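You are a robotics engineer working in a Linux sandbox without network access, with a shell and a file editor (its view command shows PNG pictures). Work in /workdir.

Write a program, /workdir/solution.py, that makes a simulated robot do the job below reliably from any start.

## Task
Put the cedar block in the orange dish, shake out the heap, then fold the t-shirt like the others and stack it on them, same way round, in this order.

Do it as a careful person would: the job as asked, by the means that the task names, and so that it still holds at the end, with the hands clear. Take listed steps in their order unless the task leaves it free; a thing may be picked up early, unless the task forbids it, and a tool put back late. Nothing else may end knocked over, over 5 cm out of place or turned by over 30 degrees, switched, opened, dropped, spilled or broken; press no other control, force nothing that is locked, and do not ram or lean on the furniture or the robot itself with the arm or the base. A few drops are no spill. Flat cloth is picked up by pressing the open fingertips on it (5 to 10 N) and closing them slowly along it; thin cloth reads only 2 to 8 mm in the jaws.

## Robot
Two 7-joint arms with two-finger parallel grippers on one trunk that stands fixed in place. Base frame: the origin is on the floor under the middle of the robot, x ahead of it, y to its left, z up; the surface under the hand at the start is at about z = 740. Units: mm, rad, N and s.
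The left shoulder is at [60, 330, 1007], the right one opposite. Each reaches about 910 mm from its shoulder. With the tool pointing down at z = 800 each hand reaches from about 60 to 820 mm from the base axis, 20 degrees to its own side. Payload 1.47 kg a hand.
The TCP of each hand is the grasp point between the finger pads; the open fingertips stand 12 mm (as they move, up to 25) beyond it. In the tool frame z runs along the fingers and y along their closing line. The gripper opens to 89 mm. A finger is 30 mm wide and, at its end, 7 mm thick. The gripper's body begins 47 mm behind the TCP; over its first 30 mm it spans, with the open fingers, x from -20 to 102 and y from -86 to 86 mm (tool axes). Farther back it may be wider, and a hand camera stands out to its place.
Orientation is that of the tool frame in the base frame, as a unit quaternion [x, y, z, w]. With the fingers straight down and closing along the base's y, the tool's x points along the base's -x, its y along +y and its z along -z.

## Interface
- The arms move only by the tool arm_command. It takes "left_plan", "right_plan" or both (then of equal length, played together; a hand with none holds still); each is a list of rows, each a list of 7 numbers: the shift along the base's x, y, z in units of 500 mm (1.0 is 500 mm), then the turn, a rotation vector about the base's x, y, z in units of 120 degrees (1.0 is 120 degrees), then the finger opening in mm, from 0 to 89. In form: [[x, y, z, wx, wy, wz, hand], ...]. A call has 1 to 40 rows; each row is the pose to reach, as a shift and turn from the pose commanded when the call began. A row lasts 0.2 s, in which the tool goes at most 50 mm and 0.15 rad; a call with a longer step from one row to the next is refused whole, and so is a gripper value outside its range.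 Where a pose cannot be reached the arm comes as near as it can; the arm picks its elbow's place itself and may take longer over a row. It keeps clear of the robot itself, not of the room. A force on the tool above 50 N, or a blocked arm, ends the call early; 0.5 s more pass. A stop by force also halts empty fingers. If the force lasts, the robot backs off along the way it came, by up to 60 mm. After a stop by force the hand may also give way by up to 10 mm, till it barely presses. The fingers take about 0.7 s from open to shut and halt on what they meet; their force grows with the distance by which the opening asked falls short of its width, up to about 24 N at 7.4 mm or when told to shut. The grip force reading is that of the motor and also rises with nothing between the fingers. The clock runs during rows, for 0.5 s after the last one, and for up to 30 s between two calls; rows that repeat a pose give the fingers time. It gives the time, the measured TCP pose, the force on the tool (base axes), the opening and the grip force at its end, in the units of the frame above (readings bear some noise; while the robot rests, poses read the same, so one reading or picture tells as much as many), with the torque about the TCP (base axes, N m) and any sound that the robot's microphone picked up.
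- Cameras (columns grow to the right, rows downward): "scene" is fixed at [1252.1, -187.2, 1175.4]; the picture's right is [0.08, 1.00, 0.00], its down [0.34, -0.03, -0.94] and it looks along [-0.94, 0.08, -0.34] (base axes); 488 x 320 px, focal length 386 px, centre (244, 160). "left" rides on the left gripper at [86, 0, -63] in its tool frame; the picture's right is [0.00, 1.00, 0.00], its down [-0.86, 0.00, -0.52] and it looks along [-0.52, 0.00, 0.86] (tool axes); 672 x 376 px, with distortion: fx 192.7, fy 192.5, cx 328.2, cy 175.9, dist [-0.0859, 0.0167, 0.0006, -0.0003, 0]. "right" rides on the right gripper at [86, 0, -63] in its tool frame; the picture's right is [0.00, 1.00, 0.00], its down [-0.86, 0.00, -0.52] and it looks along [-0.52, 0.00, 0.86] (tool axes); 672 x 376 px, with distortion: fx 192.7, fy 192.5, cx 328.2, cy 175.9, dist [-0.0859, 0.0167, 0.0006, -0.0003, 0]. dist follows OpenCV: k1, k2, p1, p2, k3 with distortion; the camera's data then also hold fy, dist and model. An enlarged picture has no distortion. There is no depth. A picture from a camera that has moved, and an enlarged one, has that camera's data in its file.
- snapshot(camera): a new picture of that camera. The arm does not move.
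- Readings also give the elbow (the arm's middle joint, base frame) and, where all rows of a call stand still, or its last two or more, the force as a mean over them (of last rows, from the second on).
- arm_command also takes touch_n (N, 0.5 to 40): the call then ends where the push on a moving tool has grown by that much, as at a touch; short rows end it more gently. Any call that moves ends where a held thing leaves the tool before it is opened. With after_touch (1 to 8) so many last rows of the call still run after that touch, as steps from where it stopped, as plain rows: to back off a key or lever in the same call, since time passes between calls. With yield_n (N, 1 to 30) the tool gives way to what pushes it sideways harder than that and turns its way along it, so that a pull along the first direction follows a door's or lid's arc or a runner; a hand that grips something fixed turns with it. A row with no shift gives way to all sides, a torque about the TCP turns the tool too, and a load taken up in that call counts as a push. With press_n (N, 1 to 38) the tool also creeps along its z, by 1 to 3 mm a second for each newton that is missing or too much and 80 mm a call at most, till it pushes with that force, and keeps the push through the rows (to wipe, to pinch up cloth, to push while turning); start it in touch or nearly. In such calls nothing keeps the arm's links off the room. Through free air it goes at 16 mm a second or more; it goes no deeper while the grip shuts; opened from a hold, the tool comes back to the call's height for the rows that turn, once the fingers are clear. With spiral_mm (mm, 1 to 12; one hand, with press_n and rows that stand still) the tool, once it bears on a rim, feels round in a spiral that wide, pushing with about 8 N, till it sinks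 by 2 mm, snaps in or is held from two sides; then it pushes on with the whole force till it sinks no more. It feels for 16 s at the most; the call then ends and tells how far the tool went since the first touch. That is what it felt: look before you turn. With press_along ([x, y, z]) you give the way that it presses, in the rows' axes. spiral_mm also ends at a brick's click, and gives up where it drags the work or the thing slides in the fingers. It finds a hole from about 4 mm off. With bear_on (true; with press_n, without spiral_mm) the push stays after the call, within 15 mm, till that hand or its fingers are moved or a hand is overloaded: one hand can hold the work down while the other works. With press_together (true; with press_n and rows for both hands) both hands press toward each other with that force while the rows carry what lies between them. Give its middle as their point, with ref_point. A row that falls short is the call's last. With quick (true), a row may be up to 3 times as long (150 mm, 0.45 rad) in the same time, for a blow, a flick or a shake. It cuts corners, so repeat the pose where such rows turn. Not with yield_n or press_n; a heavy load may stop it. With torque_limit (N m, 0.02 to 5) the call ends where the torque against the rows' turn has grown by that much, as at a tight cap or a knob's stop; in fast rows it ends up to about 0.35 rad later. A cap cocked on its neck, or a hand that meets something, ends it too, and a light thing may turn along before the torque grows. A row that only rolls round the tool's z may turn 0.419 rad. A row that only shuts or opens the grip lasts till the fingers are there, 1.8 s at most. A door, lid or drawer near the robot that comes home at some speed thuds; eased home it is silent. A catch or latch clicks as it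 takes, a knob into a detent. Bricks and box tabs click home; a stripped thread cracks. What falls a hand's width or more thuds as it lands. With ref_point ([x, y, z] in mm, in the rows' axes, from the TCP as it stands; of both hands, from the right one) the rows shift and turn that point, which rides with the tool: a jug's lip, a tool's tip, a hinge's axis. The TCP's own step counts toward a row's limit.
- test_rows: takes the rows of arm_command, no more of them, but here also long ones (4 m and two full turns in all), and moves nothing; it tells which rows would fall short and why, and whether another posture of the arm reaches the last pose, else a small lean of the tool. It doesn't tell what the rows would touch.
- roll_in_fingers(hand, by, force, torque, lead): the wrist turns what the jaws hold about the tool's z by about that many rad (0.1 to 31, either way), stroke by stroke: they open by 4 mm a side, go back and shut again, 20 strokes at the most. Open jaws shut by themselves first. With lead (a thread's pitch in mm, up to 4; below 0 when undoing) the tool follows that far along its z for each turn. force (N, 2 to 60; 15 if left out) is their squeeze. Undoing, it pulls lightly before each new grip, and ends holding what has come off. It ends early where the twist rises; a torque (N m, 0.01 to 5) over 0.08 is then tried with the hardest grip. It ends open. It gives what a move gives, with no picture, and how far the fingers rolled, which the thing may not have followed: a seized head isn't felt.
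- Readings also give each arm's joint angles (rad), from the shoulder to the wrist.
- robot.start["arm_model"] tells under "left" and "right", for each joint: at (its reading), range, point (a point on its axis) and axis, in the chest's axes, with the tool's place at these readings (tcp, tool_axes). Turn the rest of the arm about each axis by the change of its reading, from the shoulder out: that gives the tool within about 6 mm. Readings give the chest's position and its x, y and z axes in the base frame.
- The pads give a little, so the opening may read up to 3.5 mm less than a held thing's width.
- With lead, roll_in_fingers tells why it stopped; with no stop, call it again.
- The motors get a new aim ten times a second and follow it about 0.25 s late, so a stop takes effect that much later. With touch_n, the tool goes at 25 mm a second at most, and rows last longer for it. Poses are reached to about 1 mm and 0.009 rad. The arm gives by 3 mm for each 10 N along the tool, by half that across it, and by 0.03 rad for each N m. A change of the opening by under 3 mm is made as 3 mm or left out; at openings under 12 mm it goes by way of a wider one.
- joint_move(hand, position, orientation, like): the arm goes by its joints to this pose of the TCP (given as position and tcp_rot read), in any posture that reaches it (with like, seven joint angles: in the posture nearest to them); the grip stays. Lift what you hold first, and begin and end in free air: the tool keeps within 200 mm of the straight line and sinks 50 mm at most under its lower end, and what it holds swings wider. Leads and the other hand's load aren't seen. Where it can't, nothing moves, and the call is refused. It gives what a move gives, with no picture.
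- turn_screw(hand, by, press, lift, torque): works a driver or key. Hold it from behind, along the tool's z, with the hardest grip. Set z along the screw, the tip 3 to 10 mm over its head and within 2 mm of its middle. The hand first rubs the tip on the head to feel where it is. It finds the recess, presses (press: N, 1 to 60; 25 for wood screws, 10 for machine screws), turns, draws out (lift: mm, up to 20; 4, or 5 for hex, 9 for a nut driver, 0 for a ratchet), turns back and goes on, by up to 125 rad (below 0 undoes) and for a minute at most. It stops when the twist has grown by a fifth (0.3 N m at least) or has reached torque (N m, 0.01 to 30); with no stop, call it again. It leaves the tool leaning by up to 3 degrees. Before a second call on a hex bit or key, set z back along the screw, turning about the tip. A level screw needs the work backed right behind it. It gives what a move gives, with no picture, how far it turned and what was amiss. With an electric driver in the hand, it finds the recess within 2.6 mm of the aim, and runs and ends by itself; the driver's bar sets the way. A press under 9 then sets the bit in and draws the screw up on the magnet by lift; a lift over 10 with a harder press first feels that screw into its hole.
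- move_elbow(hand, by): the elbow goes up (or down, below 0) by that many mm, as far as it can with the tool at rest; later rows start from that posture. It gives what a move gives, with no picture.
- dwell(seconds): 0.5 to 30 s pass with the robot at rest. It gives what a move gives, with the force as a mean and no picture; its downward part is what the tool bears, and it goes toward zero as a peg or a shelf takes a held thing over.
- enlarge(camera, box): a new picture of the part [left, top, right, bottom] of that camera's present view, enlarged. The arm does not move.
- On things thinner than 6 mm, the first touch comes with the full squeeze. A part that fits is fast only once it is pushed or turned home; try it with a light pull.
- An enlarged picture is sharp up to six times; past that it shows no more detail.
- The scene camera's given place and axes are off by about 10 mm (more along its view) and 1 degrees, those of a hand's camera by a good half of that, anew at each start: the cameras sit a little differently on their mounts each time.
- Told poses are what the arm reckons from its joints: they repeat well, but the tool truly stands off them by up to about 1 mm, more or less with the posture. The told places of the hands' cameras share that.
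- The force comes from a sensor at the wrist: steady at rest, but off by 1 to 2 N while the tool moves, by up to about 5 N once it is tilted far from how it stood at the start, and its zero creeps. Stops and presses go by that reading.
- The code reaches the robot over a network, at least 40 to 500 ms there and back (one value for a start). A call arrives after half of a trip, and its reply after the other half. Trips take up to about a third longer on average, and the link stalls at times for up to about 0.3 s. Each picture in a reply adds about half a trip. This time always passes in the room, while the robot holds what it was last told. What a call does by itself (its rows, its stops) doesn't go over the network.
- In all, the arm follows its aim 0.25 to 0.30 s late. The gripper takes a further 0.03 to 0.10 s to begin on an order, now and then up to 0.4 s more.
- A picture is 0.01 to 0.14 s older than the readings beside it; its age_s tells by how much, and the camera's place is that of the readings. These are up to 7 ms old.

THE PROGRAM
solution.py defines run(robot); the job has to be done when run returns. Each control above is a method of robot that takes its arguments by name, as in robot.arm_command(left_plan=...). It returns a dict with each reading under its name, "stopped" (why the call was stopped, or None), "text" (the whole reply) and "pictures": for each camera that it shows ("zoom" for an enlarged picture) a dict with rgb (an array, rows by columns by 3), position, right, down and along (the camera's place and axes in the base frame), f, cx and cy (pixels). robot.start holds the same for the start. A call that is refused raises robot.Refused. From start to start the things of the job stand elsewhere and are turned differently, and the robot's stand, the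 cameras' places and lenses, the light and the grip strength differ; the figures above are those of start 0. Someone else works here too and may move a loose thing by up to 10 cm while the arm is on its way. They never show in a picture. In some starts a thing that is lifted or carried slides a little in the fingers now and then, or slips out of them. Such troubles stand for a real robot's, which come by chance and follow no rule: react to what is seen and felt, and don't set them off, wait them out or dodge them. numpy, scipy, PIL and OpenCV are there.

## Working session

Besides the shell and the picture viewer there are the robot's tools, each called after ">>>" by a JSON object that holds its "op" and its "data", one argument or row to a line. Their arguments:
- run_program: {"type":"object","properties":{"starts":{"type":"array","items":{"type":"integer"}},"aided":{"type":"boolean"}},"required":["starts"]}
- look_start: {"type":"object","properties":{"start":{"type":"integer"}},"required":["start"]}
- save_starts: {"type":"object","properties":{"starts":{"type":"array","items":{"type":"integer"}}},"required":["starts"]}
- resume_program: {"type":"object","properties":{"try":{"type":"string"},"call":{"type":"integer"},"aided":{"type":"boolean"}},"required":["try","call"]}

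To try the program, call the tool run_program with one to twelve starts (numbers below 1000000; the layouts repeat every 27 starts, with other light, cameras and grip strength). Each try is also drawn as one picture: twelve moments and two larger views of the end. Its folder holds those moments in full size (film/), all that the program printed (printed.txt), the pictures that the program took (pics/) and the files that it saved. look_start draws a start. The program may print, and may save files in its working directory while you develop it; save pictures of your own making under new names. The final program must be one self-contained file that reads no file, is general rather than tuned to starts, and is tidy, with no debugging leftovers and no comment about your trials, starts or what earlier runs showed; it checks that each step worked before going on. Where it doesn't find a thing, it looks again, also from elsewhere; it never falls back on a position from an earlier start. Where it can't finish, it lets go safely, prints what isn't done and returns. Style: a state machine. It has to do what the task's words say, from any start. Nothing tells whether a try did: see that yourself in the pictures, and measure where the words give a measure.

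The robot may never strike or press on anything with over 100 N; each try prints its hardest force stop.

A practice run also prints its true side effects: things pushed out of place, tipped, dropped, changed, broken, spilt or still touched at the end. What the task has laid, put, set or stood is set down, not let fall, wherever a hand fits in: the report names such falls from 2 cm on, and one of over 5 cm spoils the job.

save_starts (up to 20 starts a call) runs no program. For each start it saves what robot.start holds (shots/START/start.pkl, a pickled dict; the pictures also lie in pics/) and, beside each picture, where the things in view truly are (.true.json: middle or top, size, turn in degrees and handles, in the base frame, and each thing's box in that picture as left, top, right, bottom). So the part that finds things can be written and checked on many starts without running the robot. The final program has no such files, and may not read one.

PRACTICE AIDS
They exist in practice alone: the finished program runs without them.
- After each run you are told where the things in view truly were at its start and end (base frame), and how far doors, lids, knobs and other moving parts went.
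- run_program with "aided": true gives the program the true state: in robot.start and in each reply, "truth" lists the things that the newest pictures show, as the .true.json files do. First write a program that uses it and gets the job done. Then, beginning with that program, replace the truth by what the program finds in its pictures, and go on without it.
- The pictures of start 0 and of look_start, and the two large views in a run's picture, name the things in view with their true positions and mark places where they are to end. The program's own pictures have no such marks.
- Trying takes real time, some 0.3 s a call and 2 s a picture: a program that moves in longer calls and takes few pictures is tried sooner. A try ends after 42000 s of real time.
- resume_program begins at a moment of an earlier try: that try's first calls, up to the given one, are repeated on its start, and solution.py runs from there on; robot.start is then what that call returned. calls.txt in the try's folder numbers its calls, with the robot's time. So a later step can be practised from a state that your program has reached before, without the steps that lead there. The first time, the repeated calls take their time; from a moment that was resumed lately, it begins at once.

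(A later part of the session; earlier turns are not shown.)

```bash
cd /workdir; for s in 54 57 62 63 68 69 78 80 58; do echo "-- $s"; awk '/^==/{st=$2} /out of reach/{print st, $0}' runs/019_start$s/log.txt | cut -c1-420 | head -5; done
```

```text
-- 54
shake_out   t=97.2 R1192 l[235,223,759,90,0,0,22] w21.5 F[0,0,0] J[0.3,-0.6,0.4] r[234,-224,759,-90,0,0,22] w21.5 F[0,0,0] J[0.3,-0.6,0.4]  left hand out of reach, approached as far as the arm can: row 2 (row 2: the arm would meet the robot's body; short by 10.0 mm and 0.0 rad) right hand out of reach, approached as far as the arm can: row 2 (row 2: the arm would meet the robot's body; short by 9.0 mm and 0.0 rad)
stack   t=295.1 R4616 l[304,-416,822,262,30,-14,0] w3.7 F[0,0,0] J[1.5,1.0,-0.2] r[282,-549,822,-278,27,-4,0] w7.8 F[0,0,0] J[0.0,-1.7,-1.5]  left hand out of reach, approached as far as the arm can: row 14 (row 14: the arm would meet the other arm; short by 12.0 mm and 0.017 rad) right hand out of reach, approached as far as the arm can: row 14 (row 14: the arm would meet the other arm; short by 10.0 mm and 0.017 ra
stack   t=296.4 R4669 l[305,-416,821,262,30,-14,22] w21.5 F[0,0,0] J[1.5,1.0,-0.2] r[282,-550,821,-278,26,-4,22] w21.5 F[0,-1,0] J[0.0,-1.7,-1.5] stopped in row 2 (left hand): the arm was blocked (arm near the other arm); left hand out of reach, approached as far as the arm can: row 2 (row 2: the arm would meet the other arm; short by 10.0 mm and 0.0 rad) right hand out of reach, approached as far as the arm can: row
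-- 57
shake_out   t=108.5 R1114 l[251,267,771,90,0,0,0] w2.8 F[0,-1,0] J[0.1,-0.7,0.4] r[235,-177,760,-90,0,0,0] w2.5 F[0,1,0] J[0.3,-0.5,0.6]  left hand out of reach, approached as far as the arm can: row 15 (row 15: the arm would meet the robot's body; short by 20.0 mm and 0.0 rad)
shake_out   t=110.1 R1171 l[251,267,771,90,0,0,22] w22.0 F[0,0,0] J[0.1,-0.7,0.4] r[225,-178,760,-90,0,0,22] w21.5 F[0,0,0] J[0.3,-0.5,0.6]  left hand out of reach, approached as far as the arm can: row 2 (row 2: the arm would meet the robot's body; short by 10.0 mm and 0.0 rad)
stack   t=334.5 R5050 l[283,-293,842,271,24,1,0] w7.2 F[-2,-2,-1] J[1.8,0.8,-0.6] r[291,-425,843,-268,19,3,0] w3.5 F[-1,0,-2] J[0.2,-1.6,-1.1] stopped in row 14 (left hand): the arm was blocked (arm near the other arm) left hand out of reach, approached as far as the arm can: row 14 (row 14: the arm would meet the other arm; short by 12.0 mm and 0.017 rad)
-- 62
-- 63
stack   t=371.1 R5088 l[607,-208,1026,148,21,-23,0] w3.6 F[6,-11,-1] J[-2.2,-0.6,2.8] r[619,-317,1020,-391,0,1,0] w2.3 F[-7,12,0] J[-2.3,-1.3,1.1] stopped in row 29 (right hand): the arm was blocked; the commanded pose is  left hand out of reach, approached as far as the arm can: row 28 (row 28: the arm would meet the other arm; short by 7.0 mm and 0.07 rad) right hand out of reach, approached as far as the arm can: 
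-- 68
-- 69
-- 78
-- 80
stack   t=361.5 R5249 l[352,-205,842,284,29,7,22] w21.7 F[0,0,0] J[2.0,0.8,-0.9] r[387,-335,821,-257,29,7,22] w21.7 F[1,2,0] J[-3.1,0.2,2.6]  right hand out of reach, approached as far as the arm can: row 5 (row 5: joint 1, 7 at its end (1 is at the shoulder); short by 21.0 mm and 0.0 rad)
stack   t=362.8 R5252 l[334,-138,912,284,29,7,22] w21.7 F[1,0,-1] J[2.4,0.7,-1.4] r[389,-338,823,-256,29,8,22] w21.7 F[1,2,0] J[-3.1,0.2,2.6]  right hand out of reach, approached as far as the arm can: row 1 (row 1: joint 1, 7 at its end (1 is at the shoulder); short by 95.0 mm and 0.0 rad)
tidy   t=367.1 R5263 r[389,-338,825,-256,30,8,22] w21.7 F[1,2,0] J[-3.1,0.2,2.6]  right hand out of reach, approached as far as the arm can: row 1 (row 1: joint 1, 7 at its end (1 is at the shoulder); short by 62.0 mm and 0.0 rad)
-- 58
stack   t=404.7 R5829 l[394,-269,797,270,30,0,22] w21.6 F[0,0,0] J[-1.3,-1.1,2.2] r[400,-404,797,-270,30,1,22] w21.6 F[0,0,0] J[-3.1,0.2,2.5]  right hand out of reach, approached as far as the arm can: row 2 (row 2: the arm would meet the robot's body; short by 7.0 mm and 0.0 rad)
stack   t=406.8 R5880 l[391,-200,867,270,30,0,22] w21.6 F[0,0,0] J[-1.1,-0.8,2.0] r[400,-404,798,-270,30,0,22] w21.6 F[0,0,0] J[-3.1,0.2,2.5]  right hand out of reach, approached as far as the arm can: row 1 (row 1: the arm would meet the robot's body; short by 97.0 mm and 0.0 rad)
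tidy   t=412.1 R5976 r[400,-404,798,-270,30,0,22] w21.6 F[0,0,0] J[-3.1,0.2,2.5]  right hand out of reach, approached as far as the arm can: row 1 (row 1: the arm would meet the robot's body; short by 76.0 mm and 0.0 rad)
```

```bash
cd /workdir; cp -r src src_019; wc -l src/*.py dev/*.py; cat build.sh; cat src/a_head.py src/b_arms.py
```

```text
    50 src/a_head.py
   189 src/b_arms.py
   200 src/c_vision.py
   224 src/d_things.py
   544 src/e_job.py
    56 src/z_debug.py
   153 dev/base.py
    50 dev/c1.py
    17 dev/e1.py
    12 dev/e10.py
    26 dev/e2.py
    33 dev/e3.py
    19 dev/e4.py
    29 dev/e5.py
    16 dev/e6.py
    48 dev/e7.py
    35 dev/e8.py
    22 dev/e9.py
    15 dev/fin.py
    13 dev/lib.py
   105 dev/mock.py
    14 dev/mont.py
     9 dev/pk.py
    23 dev/seq.py
    12 dev/sl.py
    15 dev/strip.py
    11 dev/t49.py
    23 dev/t_cal.py
    17 dev/t_cal2.py
    15 dev/t_col.py
    12 dev/t_d.py
    18 dev/t_dish.py
    11 dev/t_h.py
    11 dev/t_syn.py
    21 dev/t_v.py
     6 dev/v1.py
    48 dev/v2.py
    49 dev/viz.py
  2171 total
#!/bin/bash
cd /workdir; cat src/a_head.py src/b_arms.py src/c_vision.py src/d_things.py src/e_job.py > tmp/clean.py
if [ "$1" = clean ]; then cp tmp/clean.py solution.py; else cat tmp/clean.py src/z_debug.py $1 > solution.py; fi
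python3 -c "import ast;ast.parse(open('solution.py').read())"
"""Put the cedar block in the dish, shake out the t-shirt, fold it and stack it on the pile.

Lengths are in mm and angles in degrees, in the robot's base frame.
"""
import math
from collections import Counter
from dataclasses import dataclass, replace

import cv2
import numpy as np
from scipy.optimize import least_squares
from scipy.spatial import cKDTree
from scipy.spatial.transform import Rotation

TABLE = 740.0
HANDS = ("left", "right")
SIDE = {"left": 1, "right": -1}
OTHER = {"left": "right", "right": "left"}


class GiveUp(Exception):
    """The job cannot be finished."""


# ---------------------------------------------------------------- plane geometry

def unit(v):
    return np.asarray(v, float) / max(np.linalg.norm(v), 1e-9)


def heading(v):
    return math.degrees(math.atan2(v[1], v[0]))


def direction(angle):
    return np.array([math.cos(math.radians(angle)), math.sin(math.radians(angle))])


def left_of(v):
    return np.array([-v[1], v[0]])


def wrapped(angle, period=360):
    return (angle + period / 2) % period - period / 2


def distance(a, b):
    return float(np.linalg.norm(np.asarray(a, float) - b))


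# ---------------------------------------------------------------- arms

SHOULDER = {hand: np.array([60.0, 330.0 * SIDE[hand], 1007.0]) for hand in HANDS}
TIP_BEYOND_TCP = 25.0           # ends of the shut fingers
TIP_TO_WRIST, WRIST_OFFSET = 272.0, 76.0
SHORTEST, LONGEST = 112.0, 625.0  # usable distance from shoulder to wrist
OPEN = 89.0
CLEAR = 900.0                   # the fingers pass over all things at this height
FINGERS_DOWN = Rotation.from_quat([0, 1, 0, 0])


@dataclass(frozen=True)
class Pose:
    """Place of the shut fingertips, turn about the vertical, tilt of the fingers and opening.

    The yaw counts whole turns. The lean points the way the fingers do; its length is the tilt.
    """
    xy: np.ndarray
    z: float
    yaw: float
    lean: np.ndarray = (0.0, 0.0)
    grip: float = 0.0

    def but(self, **changes):
        return replace(self, **changes)

    def shifted(self, dxy=(0.0, 0.0), dz=0.0):
        return self.but(xy=np.add(self.xy, dxy), z=self.z + dz)

    def vector(self):
        return np.array([*self.xy, self.z, self.yaw, *self.lean, self.grip], float)

    def toward(self, other, part):
        v = self.vector() + part * (other.vector() - self.vector())
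        return Pose(v[:2], v[2], v[3], v[4:6], v[6])

    def rotation(self):
        return tilt(self.lean) * Rotation.from_euler("z", self.yaw, degrees=True) * FINGERS_DOWN

    def behind_tip(self, length):
        return self.vector()[:3] - self.rotation().apply([0, 0, length])


def tilt(lean):
    return Rotation.from_rotvec(np.radians([lean[1], -lean[0], 0.0]))


def azimuth(hand, xy):
    return heading(np.asarray(xy) - SHOULDER[hand][:2])


def stretch(hand, pose):
    """Distance from the shoulder to the wrist."""
    arm = pose.behind_tip(TIP_TO_WRIST) - SHOULDER[hand]
    along = arm @ pose.rotation().apply([0, 0, 1])
    return math.hypot(along, math.sqrt(max(arm @ arm - along ** 2, 0)) - WRIST_OFFSET)


def out_of_reach(hand, pose):
    length = stretch(hand, pose)
    return max(length - LONGEST, SHORTEST - length, 0)


def within_reach(hand, pose, line=None):
    """The pose with as little more lean as the arm needs to get there, along the line if one is given."""
    line = direction(azimuth(hand, pose.xy)) if line is None else line
    options = (pose.but(lean=np.add(pose.lean, angle * line)) for angle in sorted(range(-70, 71, 2), key=abs))
    return min(options, key=lambda option: out_of_reach(hand, option))


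def nearer_hand(*places):
    return min(HANDS, key=lambda hand: max(distance(xy, SHOULDER[hand][:2]) for xy in places))


def yaw_near(hand, xy, yaw, period, middle=180):
    """Of the yaws that are a period apart, the one nearest this place in the last joint's range."""
    wanted = azimuth(hand, xy) + SIDE[hand] * middle
    return wanted + wrapped(yaw - wanted, period)


def closing_yaw(hand, xy, line, middle=180):
    """The yaw at which the jaws close along the line."""
    return yaw_near(hand, xy, heading(line) - 90, 180, middle)


class Arms:
    """Moves the hands through poses and keeps track of where they are."""

    def __init__(self, robot):
        self.robot = robot
        self.reply = robot.start
        self.pose = {hand: self._read(hand, self.width(hand)) for hand in HANDS}

    def width(self, hand):
        return self.reply[hand + "_grip_width"]

    def _read(self, hand, grip):
        rotation = Rotation.from_quat(self.reply[hand + "_tcp_rot"])
        fingers = rotation.apply([0, 0, 1])
        tip = np.array(self.reply[hand + "_position"]) + TIP_BEYOND_TCP * fingers
        lean = math.degrees(math.acos(np.clip(-fingers[2], -1, 1))) * unit(fingers[:2])
        yaw = heading((tilt(lean).inv() * rotation).apply([-1, 0, 0]))
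        last_joint = math.degrees(self.reply[hand + "_joint angles"][6])
        return Pose(tip[:2], tip[2], yaw_near(hand, tip[:2], yaw, 360, 180 + last_joint), lean, min(grip, OPEN))

    def _note(self, reply, grips):
        self.reply = reply
        self.pose = {hand: self._read(hand, grips.get(hand, self.pose[hand].grip)) for hand in HANDS}

    def _plan(self, hand, rows):
        start = self.pose[hand]
        return [[*((row.behind_tip(TIP_BEYOND_TCP) - start.behind_tip(TIP_BEYOND_TCP)) / 500).tolist(),
                 *((row.rotation() * start.rotation().inv()).as_rotvec() / math.radians(120)).tolist(),
                 float(np.clip(row.grip, 0, OPEN))] for row in rows]

    def move(self, ways, step=42.0, rest=0, **options):
        """Take each hand through its list of poses, in step with the other. False if it didn't get there."""
        turn = 21.0 if options.get("quick") else 7.2
        ways = {hand: [within_reach(hand, pose) for pose in way] for hand, way in ways.items()}
        while any(ways.values()):
            rows = self._next_rows(ways, step, turn)
            if not any(ways.values()):
                rows = {hand: (r + r[-1:] * rest)[:40] for hand, r in rows.items()}
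            reply = self.robot.arm_command(**{hand + "_plan": self._plan(hand, r) for hand, r in rows.items()}, **options)
            self._note(reply, {hand: r[-1].grip for hand, r in rows.items()})
            astray = max(distance(self.pose[hand].xy, r[-1].xy) for hand, r in rows.items())
            if reply["stopped"] or astray > 15:
                return False
        return True

    def _next_rows(self, ways, step, turn):
        """Rows for one call; the poses that they get to are taken off the ways."""
        at = {hand: self.pose[hand] for hand in ways}
        rows = {hand: [] for hand in ways}
        for _ in range(40):
            gaps = [way[0].vector() - at[hand].vector() for hand, way in ways.items()]
            left = max(1, *(math.ceil(max(np.linalg.norm(g[:3]) / step, np.linalg.norm(g[3:6]) / turn) - 1e-6) for g in gaps))
            for hand, way in ways.items():
                at[hand] = way.pop(0) if left == 1 else at[hand].toward(way[0], 1 / left)
                rows[hand].append(at[hand])
            if not any(ways.values()) or any(np.linalg.norm((at[h].vector() - self.pose[h].vector())[3:6]) > 150 for h in ways):
                break
        return rows

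    def travel(self, ways):
        """Move briskly through free air."""
        return self.move(ways, step=110.0, rest=1, quick=True)

    def approach(self, goals):
        """Rise clear of all things, cross over and come to the given poses from above."""
        for _ in range(2):
            for hand in goals:
                if abs(self.reply[hand + "_joint angles"][2]) > 0.9 and self.gap() > 300:
                    self.travel({hand: [self.pose[hand].but(z=max(self.pose[hand].z, CLEAR + 50))]})
                    self.unwind(hand)
            if self.travel({hand: [self.pose[hand].but(z=max(self.pose[hand].z, CLEAR))] * 2 + [goal.but(z=max(goal.z, CLEAR))]
                            for hand, goal in goals.items()}):
                return all(goal.z >= CLEAR for goal in goals.values()) or self.move({hand: [goal] for hand, goal in goals.items()})
        return False

    def gap(self):
        return distance(self.pose["left"].xy, self.pose["right"].xy)

    def parked(self, hand):
        return Pose(np.array([300.0, 540.0 * SIDE[hand]]), 1130.0, 200.0 * SIDE[hand], grip=OPEN)

    def make_room(self, *working):
        """Park the hands that have nothing to do."""
        idle = [hand for hand in HANDS if hand not in working and distance(self.pose[hand].xy, self.parked(hand).xy) > 20]
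        if idle:
            self.approach({hand: self.parked(hand) for hand in idle})

    def holding(self, *hands):
        return all(self.width(hand) > 0.8 for hand in hands)

    def unwind(self, hand):
        """Bring the arm into its plain posture, elbow up, from which it reaches all of the table."""
        pose = self.pose[hand]
        swing = math.radians(azimuth(hand, pose.xy))
        roll = SIDE[hand] * (math.radians(pose.yaw) - swing) - math.pi
        try:
            reply = self.robot.joint_move(hand=hand, position=pose.behind_tip(TIP_BEYOND_TCP).tolist(),
                                          orientation=pose.rotation().as_quat().tolist(),
                                          like=[-SIDE[hand] * swing, 0.0, 0.0, 1.7, 0.0, 1.5, roll])
        except self.robot.Refused:
            return
        self._note(reply, {})
```

```bash
cd /workdir; cat src/c_vision.py src/d_things.py
```

```text
# ---------------------------------------------------------------- pictures

TABLE_TINT = (-0.2, 0.09)


def tints(rgb):
    """Logarithms of red over green, of blue over green and of the brightness."""
    red, green, blue = cv2.split(np.log(cv2.GaussianBlur(rgb.astype(np.float32), (0, 0), 0.8) + 8))
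    return red - green, blue - green, np.maximum(red, green)


def without_cast(rgb):
    """The picture with its colours balanced on the table top."""
    warm, cold, light = tints(rgb)
    table = (cold - warm > 0.03) & (warm > -0.45) & (warm < -0.03) & (cold > -0.1) & (light > math.log(70))
    if table.mean() < 0.04:
        return rgb
    gains = np.exp([TABLE_TINT[0] - np.median(warm[table]), 0.0, TABLE_TINT[1] - np.median(cold[table])])
    return np.clip((rgb + 8.0) * gains - 8, 0, 255).astype(np.uint8)


class View:
    """An undistorted picture with the place and the axes of its camera."""

    def __init__(self, hand, picture):
        self.hand, self.rgb = hand, without_cast(picture["rgb"])
        self.focal, self.centre = picture["f"], np.array([picture["cx"], picture["cy"]]) - 0.5
        self.told_place = np.array(picture["position"], float)
        self.told_axes = np.array([picture["right"], picture["down"], picture["along"]], float)
        self.remount(np.zeros(6))

    def remount(self, offset):
        """Correct the camera by a shift and a turn in its own axes."""
        self.place = self.told_place + offset[:3] @ self.told_axes
        self.axes = Rotation.from_rotvec(offset[3:], degrees=True).as_matrix() @ self.told_axes

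    def ground(self, pixels, z=TABLE):
        """Where the rays through the pixels meet the level z."""
        rays = np.c_[(pixels - self.centre) / self.focal, np.ones(len(pixels))] @ self.axes
        return self.place[:2] + rays[:, :2] * ((z - self.place[2]) / np.minimum(rays[:, 2:], -0.05))

    def pixels(self, points, z):
        rays = (np.insert(points, 2, z, axis=-1) - self.place) @ self.axes.T
        return self.centre + self.focal * rays[..., :2] / np.maximum(rays[..., 2:], 1.0)

    def shows_whole(self, outline, z):
        """Whether the outline keeps clear of the picture's frame and of the open fingers."""
        pixels = self.pixels(outline, z)
        above_fingers = pixels[:, 1] < self.centre[1] + 0.19 * self.focal
        return bool(((pixels > 4).all(axis=1) & (pixels[:, 0] < self.rgb.shape[1] - 5) & above_fingers).all())

    def overhead(self, middle, radius, z, scale=1.0):
        """The level z around a place as a map: columns run along x and rows along y."""
        steps = np.arange(-radius, radius, scale)
        pixels = self.pixels(np.dstack(np.meshgrid(middle[0] + steps, middle[1] + steps)), z)
        rgb = cv2.remap(self.rgb, np.clip(pixels, -9, 9999).astype(np.float32), None, cv2.INTER_LINEAR)
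        return Map(rgb, np.asarray(middle) - radius, scale)


class Colours:
    """Masks of the things in a picture, by hue and saturation."""

    def __init__(self, rgb):
        warm, cold, light = tints(rgb)
        hue, strength = np.degrees(np.arctan2(cold, warm)), np.hypot(warm, cold)
        lit = light > math.log(48)
        self.table = lit & (cold - warm > 0.12) & (warm > -0.5) & (warm < -0.04) & (cold > -0.03)
        self.shirt = lit & (warm > 0.08) & (hue > -4) & (hue < 60)
        self.pile = lit & (warm < -0.52) & (abs(cold) < 0.3)
        self.block = lit & (strength > 0.5) & (hue > -42) & (hue < -14)
        self.dish = lit & (strength > 0.6) & (hue > -68) & (hue <= -42)
        self.white = (light > math.log(120)) & (strength < 0.19) & (abs(cold - warm) < 0.22)
        self.yellow = (light > math.log(130)) & (cold < -0.25) & (abs(warm) < -0.6 * cold)


class Map(Colours):
    """A picture redrawn as seen from straight above."""

    def __init__(self, rgb, origin, scale):
        super().__init__(rgb)
        self.rgb, self.origin, self.scale = rgb, origin, scale

    def points(self, mask):
        return self.origin + self.scale * np.argwhere(mask)[:, ::-1]

    def within(self, outline):
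        cells = np.round((outline - self.origin) / self.scale).astype(np.int32)
        return cv2.fillPoly(np.zeros(self.rgb.shape[:2], np.uint8), [cells], 1) > 0

    def patches(self, mask, least_area, gap=3.0, thin=3.0):
        """Outlines of the mask's patches, the largest first, without narrow gaps and thin parts."""
        mask = mask.astype(np.uint8)
        for operation, size in ((cv2.MORPH_CLOSE, gap), (cv2.MORPH_OPEN, thin)):
            mask = cv2.morphologyEx(mask, operation, cv2.getStructuringElement(cv2.MORPH_ELLIPSE, (int(size / self.scale) | 1,) * 2))
        found = [self.origin + self.scale * c[:, 0] for c in cv2.findContours(mask, cv2.RETR_EXTERNAL, cv2.CHAIN_APPROX_NONE)[0]]
        return sorted((c for c in found if area(c) >= least_area), key=area, reverse=True)

    def daisy(self, outline):
        """The middle of the print on a shirt with this outline: a yellow dot among white petals."""
        hull = cv2.convexHull(outline.astype(np.float32))[:, 0]
        for dot in self.patches(self.yellow, 50, thin=4):
            middle = dot.mean(axis=0)
            if area(dot) < 700 and depth_in(hull, middle) > -10 and (self.white & self.disc(middle, 26)).sum() * self.scale ** 2 > 600:
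                return middle
        return None

    def disc(self, middle, radius):
        return self.within(middle + radius * np.array([direction(a) for a in range(0, 360, 15)]))


def area(outline):
    return cv2.contourArea(outline.astype(np.float32))


def depth_in(outline, point):
    """How far the point lies inside the outline; below zero it lies outside."""
    return cv2.pointPolygonTest(outline.astype(np.float32), (float(point[0]), float(point[1])), True)


@dataclass(frozen=True)
class Box:
    """A rectangle on the table; also a frame with u along its axis and v to the left of that."""
    middle: np.ndarray
    axis: np.ndarray
    length: float = 0.0
    width: float = 0.0

    @staticmethod
    def around(points):
        middle, (a, b), angle = cv2.minAreaRect(np.asarray(points, np.float32))
        return Box(np.array(middle), direction(angle if a >= b else angle + 90), max(a, b), min(a, b))

    def world(self, u, v=0.0):
        return self.middle + np.multiply.outer(u, self.axis) + np.multiply.outer(v, left_of(self.axis))

    def local(self, points):
        return (np.asarray(points) - self.middle) @ np.array([self.axis, left_of(self.axis)]).T

    def corners(self, margin=0.0):
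        return self.world(np.array([1, 1, -1, -1]) * (self.length / 2 + margin), np.array([1, -1, -1, 1]) * (self.width / 2 + margin))

    def beyond(self, points):
        """How far the points lie outside the nearest side; below zero they lie inside."""
        return (abs(self.local(points)) - [self.length / 2, self.width / 2]).max(axis=-1)


def table_rim(view):
    """Places on the border of the table top, to a fraction of a pixel."""
    window = np.ones((7, 7), np.uint8)
    mask = cv2.morphologyEx(Colours(view.rgb).table.astype(np.uint8), cv2.MORPH_OPEN, window)
    blue = cv2.GaussianBlur(view.rgb[..., 2].astype(np.float32) - view.rgb[..., 0], (0, 0), 0.9)
    high, low = cv2.dilate(blue, window), cv2.erode(blue, window)
    level = blue - (high + low) / 2
    border = (cv2.morphologyEx(mask, cv2.MORPH_GRADIENT, window[:5, :5]) > 0) & (high - low > 20) & (low > -35)
    found = []
    for step in ((1, 0), (0, 1)):
        beside = np.roll(level, (-step[1], -step[0]), (0, 1))
        rows, columns = np.nonzero((border & (level * beside < 0))[:-1, :-1])
        part = level[rows, columns] / (level - beside)[rows, columns]
        found.append(np.c_[columns, rows] + np.outer(part, step))
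    rim = np.vstack(found)[::2]
    return rim[np.linalg.norm(view.ground(rim) - view.place[:2], axis=1) < 900]


def rough_table(views):
    maps = [view.overhead((550, 0), 1400, TABLE, 8.0) for view in views]
    patches = maps[0].patches(sum(m.table.astype(int) for m in maps) >= 2, 2e5, thin=24)
    if not patches:
        raise GiveUp("the table is not in view")
    return Box.around(patches[0])


def calibrate(views):
    """The offsets of the hand cameras that make the table's edges coincide in all views, and the table."""
    rims, rough = [table_rim(view) for view in views], rough_table(views)
    start = np.array([*np.zeros(12), *rough.middle, heading(rough.axis), rough.length, rough.width])
    spread = np.array([5, 5, 5, 0.5, 0.5, 0.5] * 2 + [200, 200, 20, 200, 200])

    def unpack(x):
        return dict(zip(HANDS, x[:12].reshape(2, 6))), Box(x[12:14], direction(x[14]), x[15], x[16])

    def misses(x, chosen):
        offsets, table = unpack(x)
        for view, rim in zip(views, chosen):
            view.remount(offsets[view.hand])
            points = view.ground(rim)
            reach = np.hypot(np.linalg.norm(points - view.place[:2], axis=1), view.place[2] - TABLE)
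            yield table.beyond(points) * (500 / reach) ** 2

    x = start
    for gate in (30.0, 12.0, 5.0, 2.5):
        chosen = [rim[abs(miss) < gate] for rim, miss in zip(rims, misses(x, rims))]
        x = least_squares(lambda y: np.r_[np.concatenate(list(misses(y, chosen))), 2 * (y - start) / spread],
                          x, x_scale=spread, loss="soft_l1", f_scale=gate / 3, max_nfev=15).x
    offsets, table = unpack(x)
    for view in views:
        view.remount(offsets[view.hand])
    return offsets, table


# ---------------------------------------------------------------- things

BLOCK_HEIGHT = 20.0
# Half the outline of the flat t-shirt: u runs from the hem to the collar, v to the side.
HEM_CORNER, ARMPIT, CUFF_LOW, CUFF_TIP = np.array([(0.0, 159.0), (252.0, 160.0), (255.0, 200.0), (333.0, 241.0)])
SHOULDER_POINT, COLLAR_TIP, NAPE = np.array([(390.0, 128.0), (433.0, 52.0), (422.0, 0.0)])


def find_dish(view, near):
    top = view.overhead(near, 200, TABLE + 11)
    for outline in top.patches(top.dish | top.block, 1500, gap=7):
        box = Box.around(outline)
        if 100 < box.length < 140 and 72 < box.width < 108 and (top.dish & top.within(outline)).sum() > 500:
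            return box
    return None


def find_block(view, near, support):
    top = view.overhead(near, 200, support + 0.7 * BLOCK_HEIGHT)
    for rough in top.patches(top.block, 900, thin=15):
        # Shadows in the dish have the block's hue, but less blue.
        blue = top.rgb[..., 2]
        wood = top.block & (blue > 0.68 * np.percentile(blue[top.within(rough)], 70))
        for outline in top.patches(wood & top.within(rough), 900, gap=5, thin=15)[:1]:
            box = Box.around(outline)
            if box.length < 100 and box.width < 58 and view.shows_whole(outline, support):
                return box
    return None


def find_pile(view, near, level):
    """The pile's top shirt, with the axis pointing to its collar, away from its print."""
    top = view.overhead(near, 260, level - 5)
    for outline in top.patches(top.pile, 20000, gap=7)[:1]:
        box = Box.around(outline)
        daisy = top.daisy(outline)
        if daisy is not None and view.shows_whole(outline, level) and box.length > box.width + 10:
            return replace(box, axis=-box.axis * np.sign(box.local(daisy)[0]))
    return None


class Cloth:
    """The t-shirt as it is seen from above."""

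    def __init__(self, top, outline, daisy=None):
        self.top, self.outline, self.daisy = top, outline, daisy
        self.middle = top.points(top.within(outline)).mean(axis=0)

    @staticmethod
    def find(view, near, level):
        top = view.overhead(near, 460, level, 1.5)
        for outline in top.patches(top.shirt, 8000, gap=8)[:1]:
            daisy = top.daisy(outline)
            if daisy is not None:
                outline = top.patches(top.shirt | top.disc(daisy, 46) & (top.white | top.yellow), 8000, gap=8)[0]
            if view.shows_whole(outline, level):
                return Cloth(top, outline, daisy)
        return None

    def hull(self):
        return cv2.convexHull(self.outline.astype(np.float32), returnPoints=False)[:, 0]

    def farthest_corners(self):
        """Indices of the two points of the outline that lie farthest apart, by hand."""
        hull = self.hull()
        gaps = np.linalg.norm(self.outline[hull, None] - self.outline[hull], axis=2)
        pair = hull[list(np.unravel_index(gaps.argmax(), gaps.shape))]
        return dict(zip(HANDS, sorted(pair, key=lambda i: -self.outline[i] @ (0.3, 1.0))))

    def edges_at(self, index):
        """The two edges that leave a corner, each as its direction and how far it runs straight."""
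        edges = []
        for way in (1, -1):
            run = np.roll(self.outline, -index, axis=0)[::way][2:] - self.outline[index]
            reach = np.linalg.norm(run, axis=1)
            along = unit(run[np.argmax(reach > 30)])
            edges.append((along, reach[np.argmax(abs(run @ left_of(along)) > 10)]))
        return edges

    def hem(self):
        """The hem as a frame with its axis pointing into the shirt, if it lies straight with both corners free."""
        best, least = None, 45.0
        hull = np.sort(self.hull())
        for i in hull:
            run = np.roll(self.outline, -i, axis=0)
            for j in (hull - i) % len(run):
                width = distance(run[0], run[j])
                if not 270 < width < 345 or j * self.top.scale > 1.4 * width:
                    continue
                across = left_of(unit(run[j] - run[0]))
                frame = Box((run[0] + run[j]) / 2, across * np.sign(across @ (self.middle - run[0])), 0.0, width)
                sides = np.array([self.sides(frame, u, 15) for u in (40, 100)])
                fault = np.percentile(abs(frame.local(run[:j])[:, 0]), 90) + abs(abs(sides) - width / 2).max()
                fault += 0.2 * abs(width - 2 * HEM_CORNER[1])
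                if fault < least:
                    best, least = frame, fault
        return best

    def sides(self, frame, u, span=20):
        """The v of the left and the right border around a place along the frame's axis."""
        local = frame.local(self.outline)
        near = local[abs(local[:, 0] - u) < span, 1]
        if len(near) < 2:
            return 0.0, 0.0
        middle = (near.max() + near.min()) / 2
        return float(np.median(near[near >= middle])), float(np.median(near[near <= middle]))

    def ends(self, frame, v=0.0, span=25):
        """The u of the near and the far border around a place across the frame's axis."""
        right, left = self.sides(Box(frame.middle, left_of(frame.axis)), v, span)
        return -right, -left

    def lying_open(self):
        """The frame of the shirt, from the middle of its hem to its collar, if its body lies flat."""
        def strewn(*corners):
            return np.vstack([np.linspace(a, b, int(distance(a, b) / 12), endpoint=False) for a, b in zip(corners, corners[1:])])

        half = np.vstack([strewn((0, 0), HEM_CORNER, ARMPIT - (30, 0)), strewn(SHOULDER_POINT, COLLAR_TIP, NAPE)])
        pattern = np.vstack([half, half * (1, -1)])
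        nearest = cKDTree(self.outline)

        def misses(x):
            return nearest.query(Box(x[:2], direction(x[2])).world(*pattern.T))[0]

        guesses = [np.array([*(self.middle - 215 * direction(a)), a]) for a in range(0, 360, 8)]
        guesses = sorted(guesses, key=lambda x: misses(x).mean())[:4]
        fit = min((least_squares(misses, x, loss="soft_l1", f_scale=4, diff_step=1e-3) for x in guesses), key=lambda f: f.cost)
        if fit.fun.mean() > 8 or np.percentile(fit.fun, 95) > 24:
            return None
        return Box(fit.x[:2], direction(fit.x[2]))

    def outermost(self, frame, toward, beyond=-np.inf):
        """Index of the outline's point that lies farthest in a direction of the frame, of those beyond some u."""
        local = frame.local(self.outline)
        return int(np.argmax(local @ toward - 1000 * (local[:, 0] < beyond)))

    def collar(self, frame):
        """The place midway between the two tips of the collar."""
        return self.outline[[self.outermost(frame, (1, slant)) for slant in (0.3, -0.3)]].mean(axis=0)

    def cuff(self, frame, side):
        """The tip of a sleeve and the direction of its cuff."""
        index = self.outermost(frame, (0.3, side), ARMPIT[0])
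        along = min((edge for edge, _ in self.edges_at(index)), key=lambda edge: edge @ frame.axis)
        return self.outline[index], along


class Eyes:
    """Looks for things with the hand cameras."""

    CAMERA_FROM_TIP = np.array([86.0, 0.0, -88.0])
    CLEAR_VIEW_TILT = 14.0        # between the fingers and the middle of what they leave free
    WIDE, CLOSE = [0, 0, 672, 376], [104, 0, 568, 261]

    def __init__(self, robot, arms):
        self.robot, self.arms = robot, arms
        self.offsets = {hand: np.zeros(6) for hand in HANDS}
        self.table, self.wide_views = None, []

    def vantage(self, hand, target, height, yaw):
        """A pose from which the camera sees the target from as nearly above as the arm allows."""
        outward = direction(azimuth(hand, target))
        for back in range(0, 700, 20):
            lean = math.degrees(math.atan2(back, height)) * outward - self.CLEAR_VIEW_TILT * direction(yaw)
            pose = Pose(target - back * outward, TABLE + height, yaw_near(hand, target, yaw, 360), lean, OPEN)
            offset = pose.rotation().apply(self.CAMERA_FROM_TIP)
            pose = pose.shifted(-offset[:2], -offset[2])
            if stretch(hand, pose) < LONGEST:
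                break
        return pose

    def picture(self, hand, box):
        view = View(hand, self.robot.enlarge(camera=hand, box=box)["pictures"]["zoom"])
        view.remount(self.offsets[hand])
        return view

    def sweep(self):
        """Take wide views of all the table, from several places and sides."""
        def stand(hand, x, y, height, turn):
            target = np.array([x, y * SIDE[hand]])
            return self.vantage(hand, target, height, azimuth(hand, target) + SIDE[hand] * turn)

        self.wide_views = []
        for place in ((560, 330, 520, 180), (330, 330, 480, 270), (480, 600, 480, 180)):
            self.arms.approach({hand: stand(hand, *place) for hand in HANDS})
            self.wide_views += [self.picture(hand, self.WIDE) for hand in HANDS]
        for hand in HANDS:
            self.arms.make_room(hand)
            for place in ((520, 60, 520, 180), (380, 60, 380, 70)):
                self.arms.approach({hand: stand(hand, *place)})
                self.wide_views.append(self.picture(hand, self.WIDE))

    def survey(self):
        self.sweep()
        self.offsets, self.table = calibrate(self.wide_views)

    def spot(self, colour, views):
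        """Roughly where the largest patch of a colour lies on the table, by the view nearest above it."""
        found = []
        for view in views:
            top = view.overhead(self.table.middle, 700, TABLE + 20, 4.0)
            patches = [p for p in top.patches(getattr(top, colour), 600, gap=12, thin=12) if self.table.beyond(p.mean(axis=0)) < 40]
            found += [(distance(p.mean(axis=0), view.place[:2]) / area(p) ** 0.25, p.mean(axis=0)) for p in patches[:1]]
        return min(found, key=lambda entry: entry[0])[1] if found else None

    def locate(self, colour, find, near=None, height=420.0, hand=None):
        """Look closely at a thing; where it isn't seen well, look again from elsewhere."""
        near = self.spot(colour, self.wide_views) if near is None else near
        for turn, higher in ((0, 0), (0, 60), (50, 40), (-50, 40), (0, 100)):
            if near is None:
                self.sweep()
                near = self.spot(colour, self.wide_views)
            if near is None:
                break
            looking = hand if hand and not higher else nearer_hand(near)
            self.arms.make_room(looking)
            self.arms.approach({looking: self.vantage(looking, near, height + higher, 180 + turn)})
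            thing = find(self.picture(looking, self.CLOSE), near)
            if thing is not None:
                return thing
            near = self.spot(colour, [self.picture(looking, self.WIDE)])
        raise GiveUp(f"the {colour} was not found")
```

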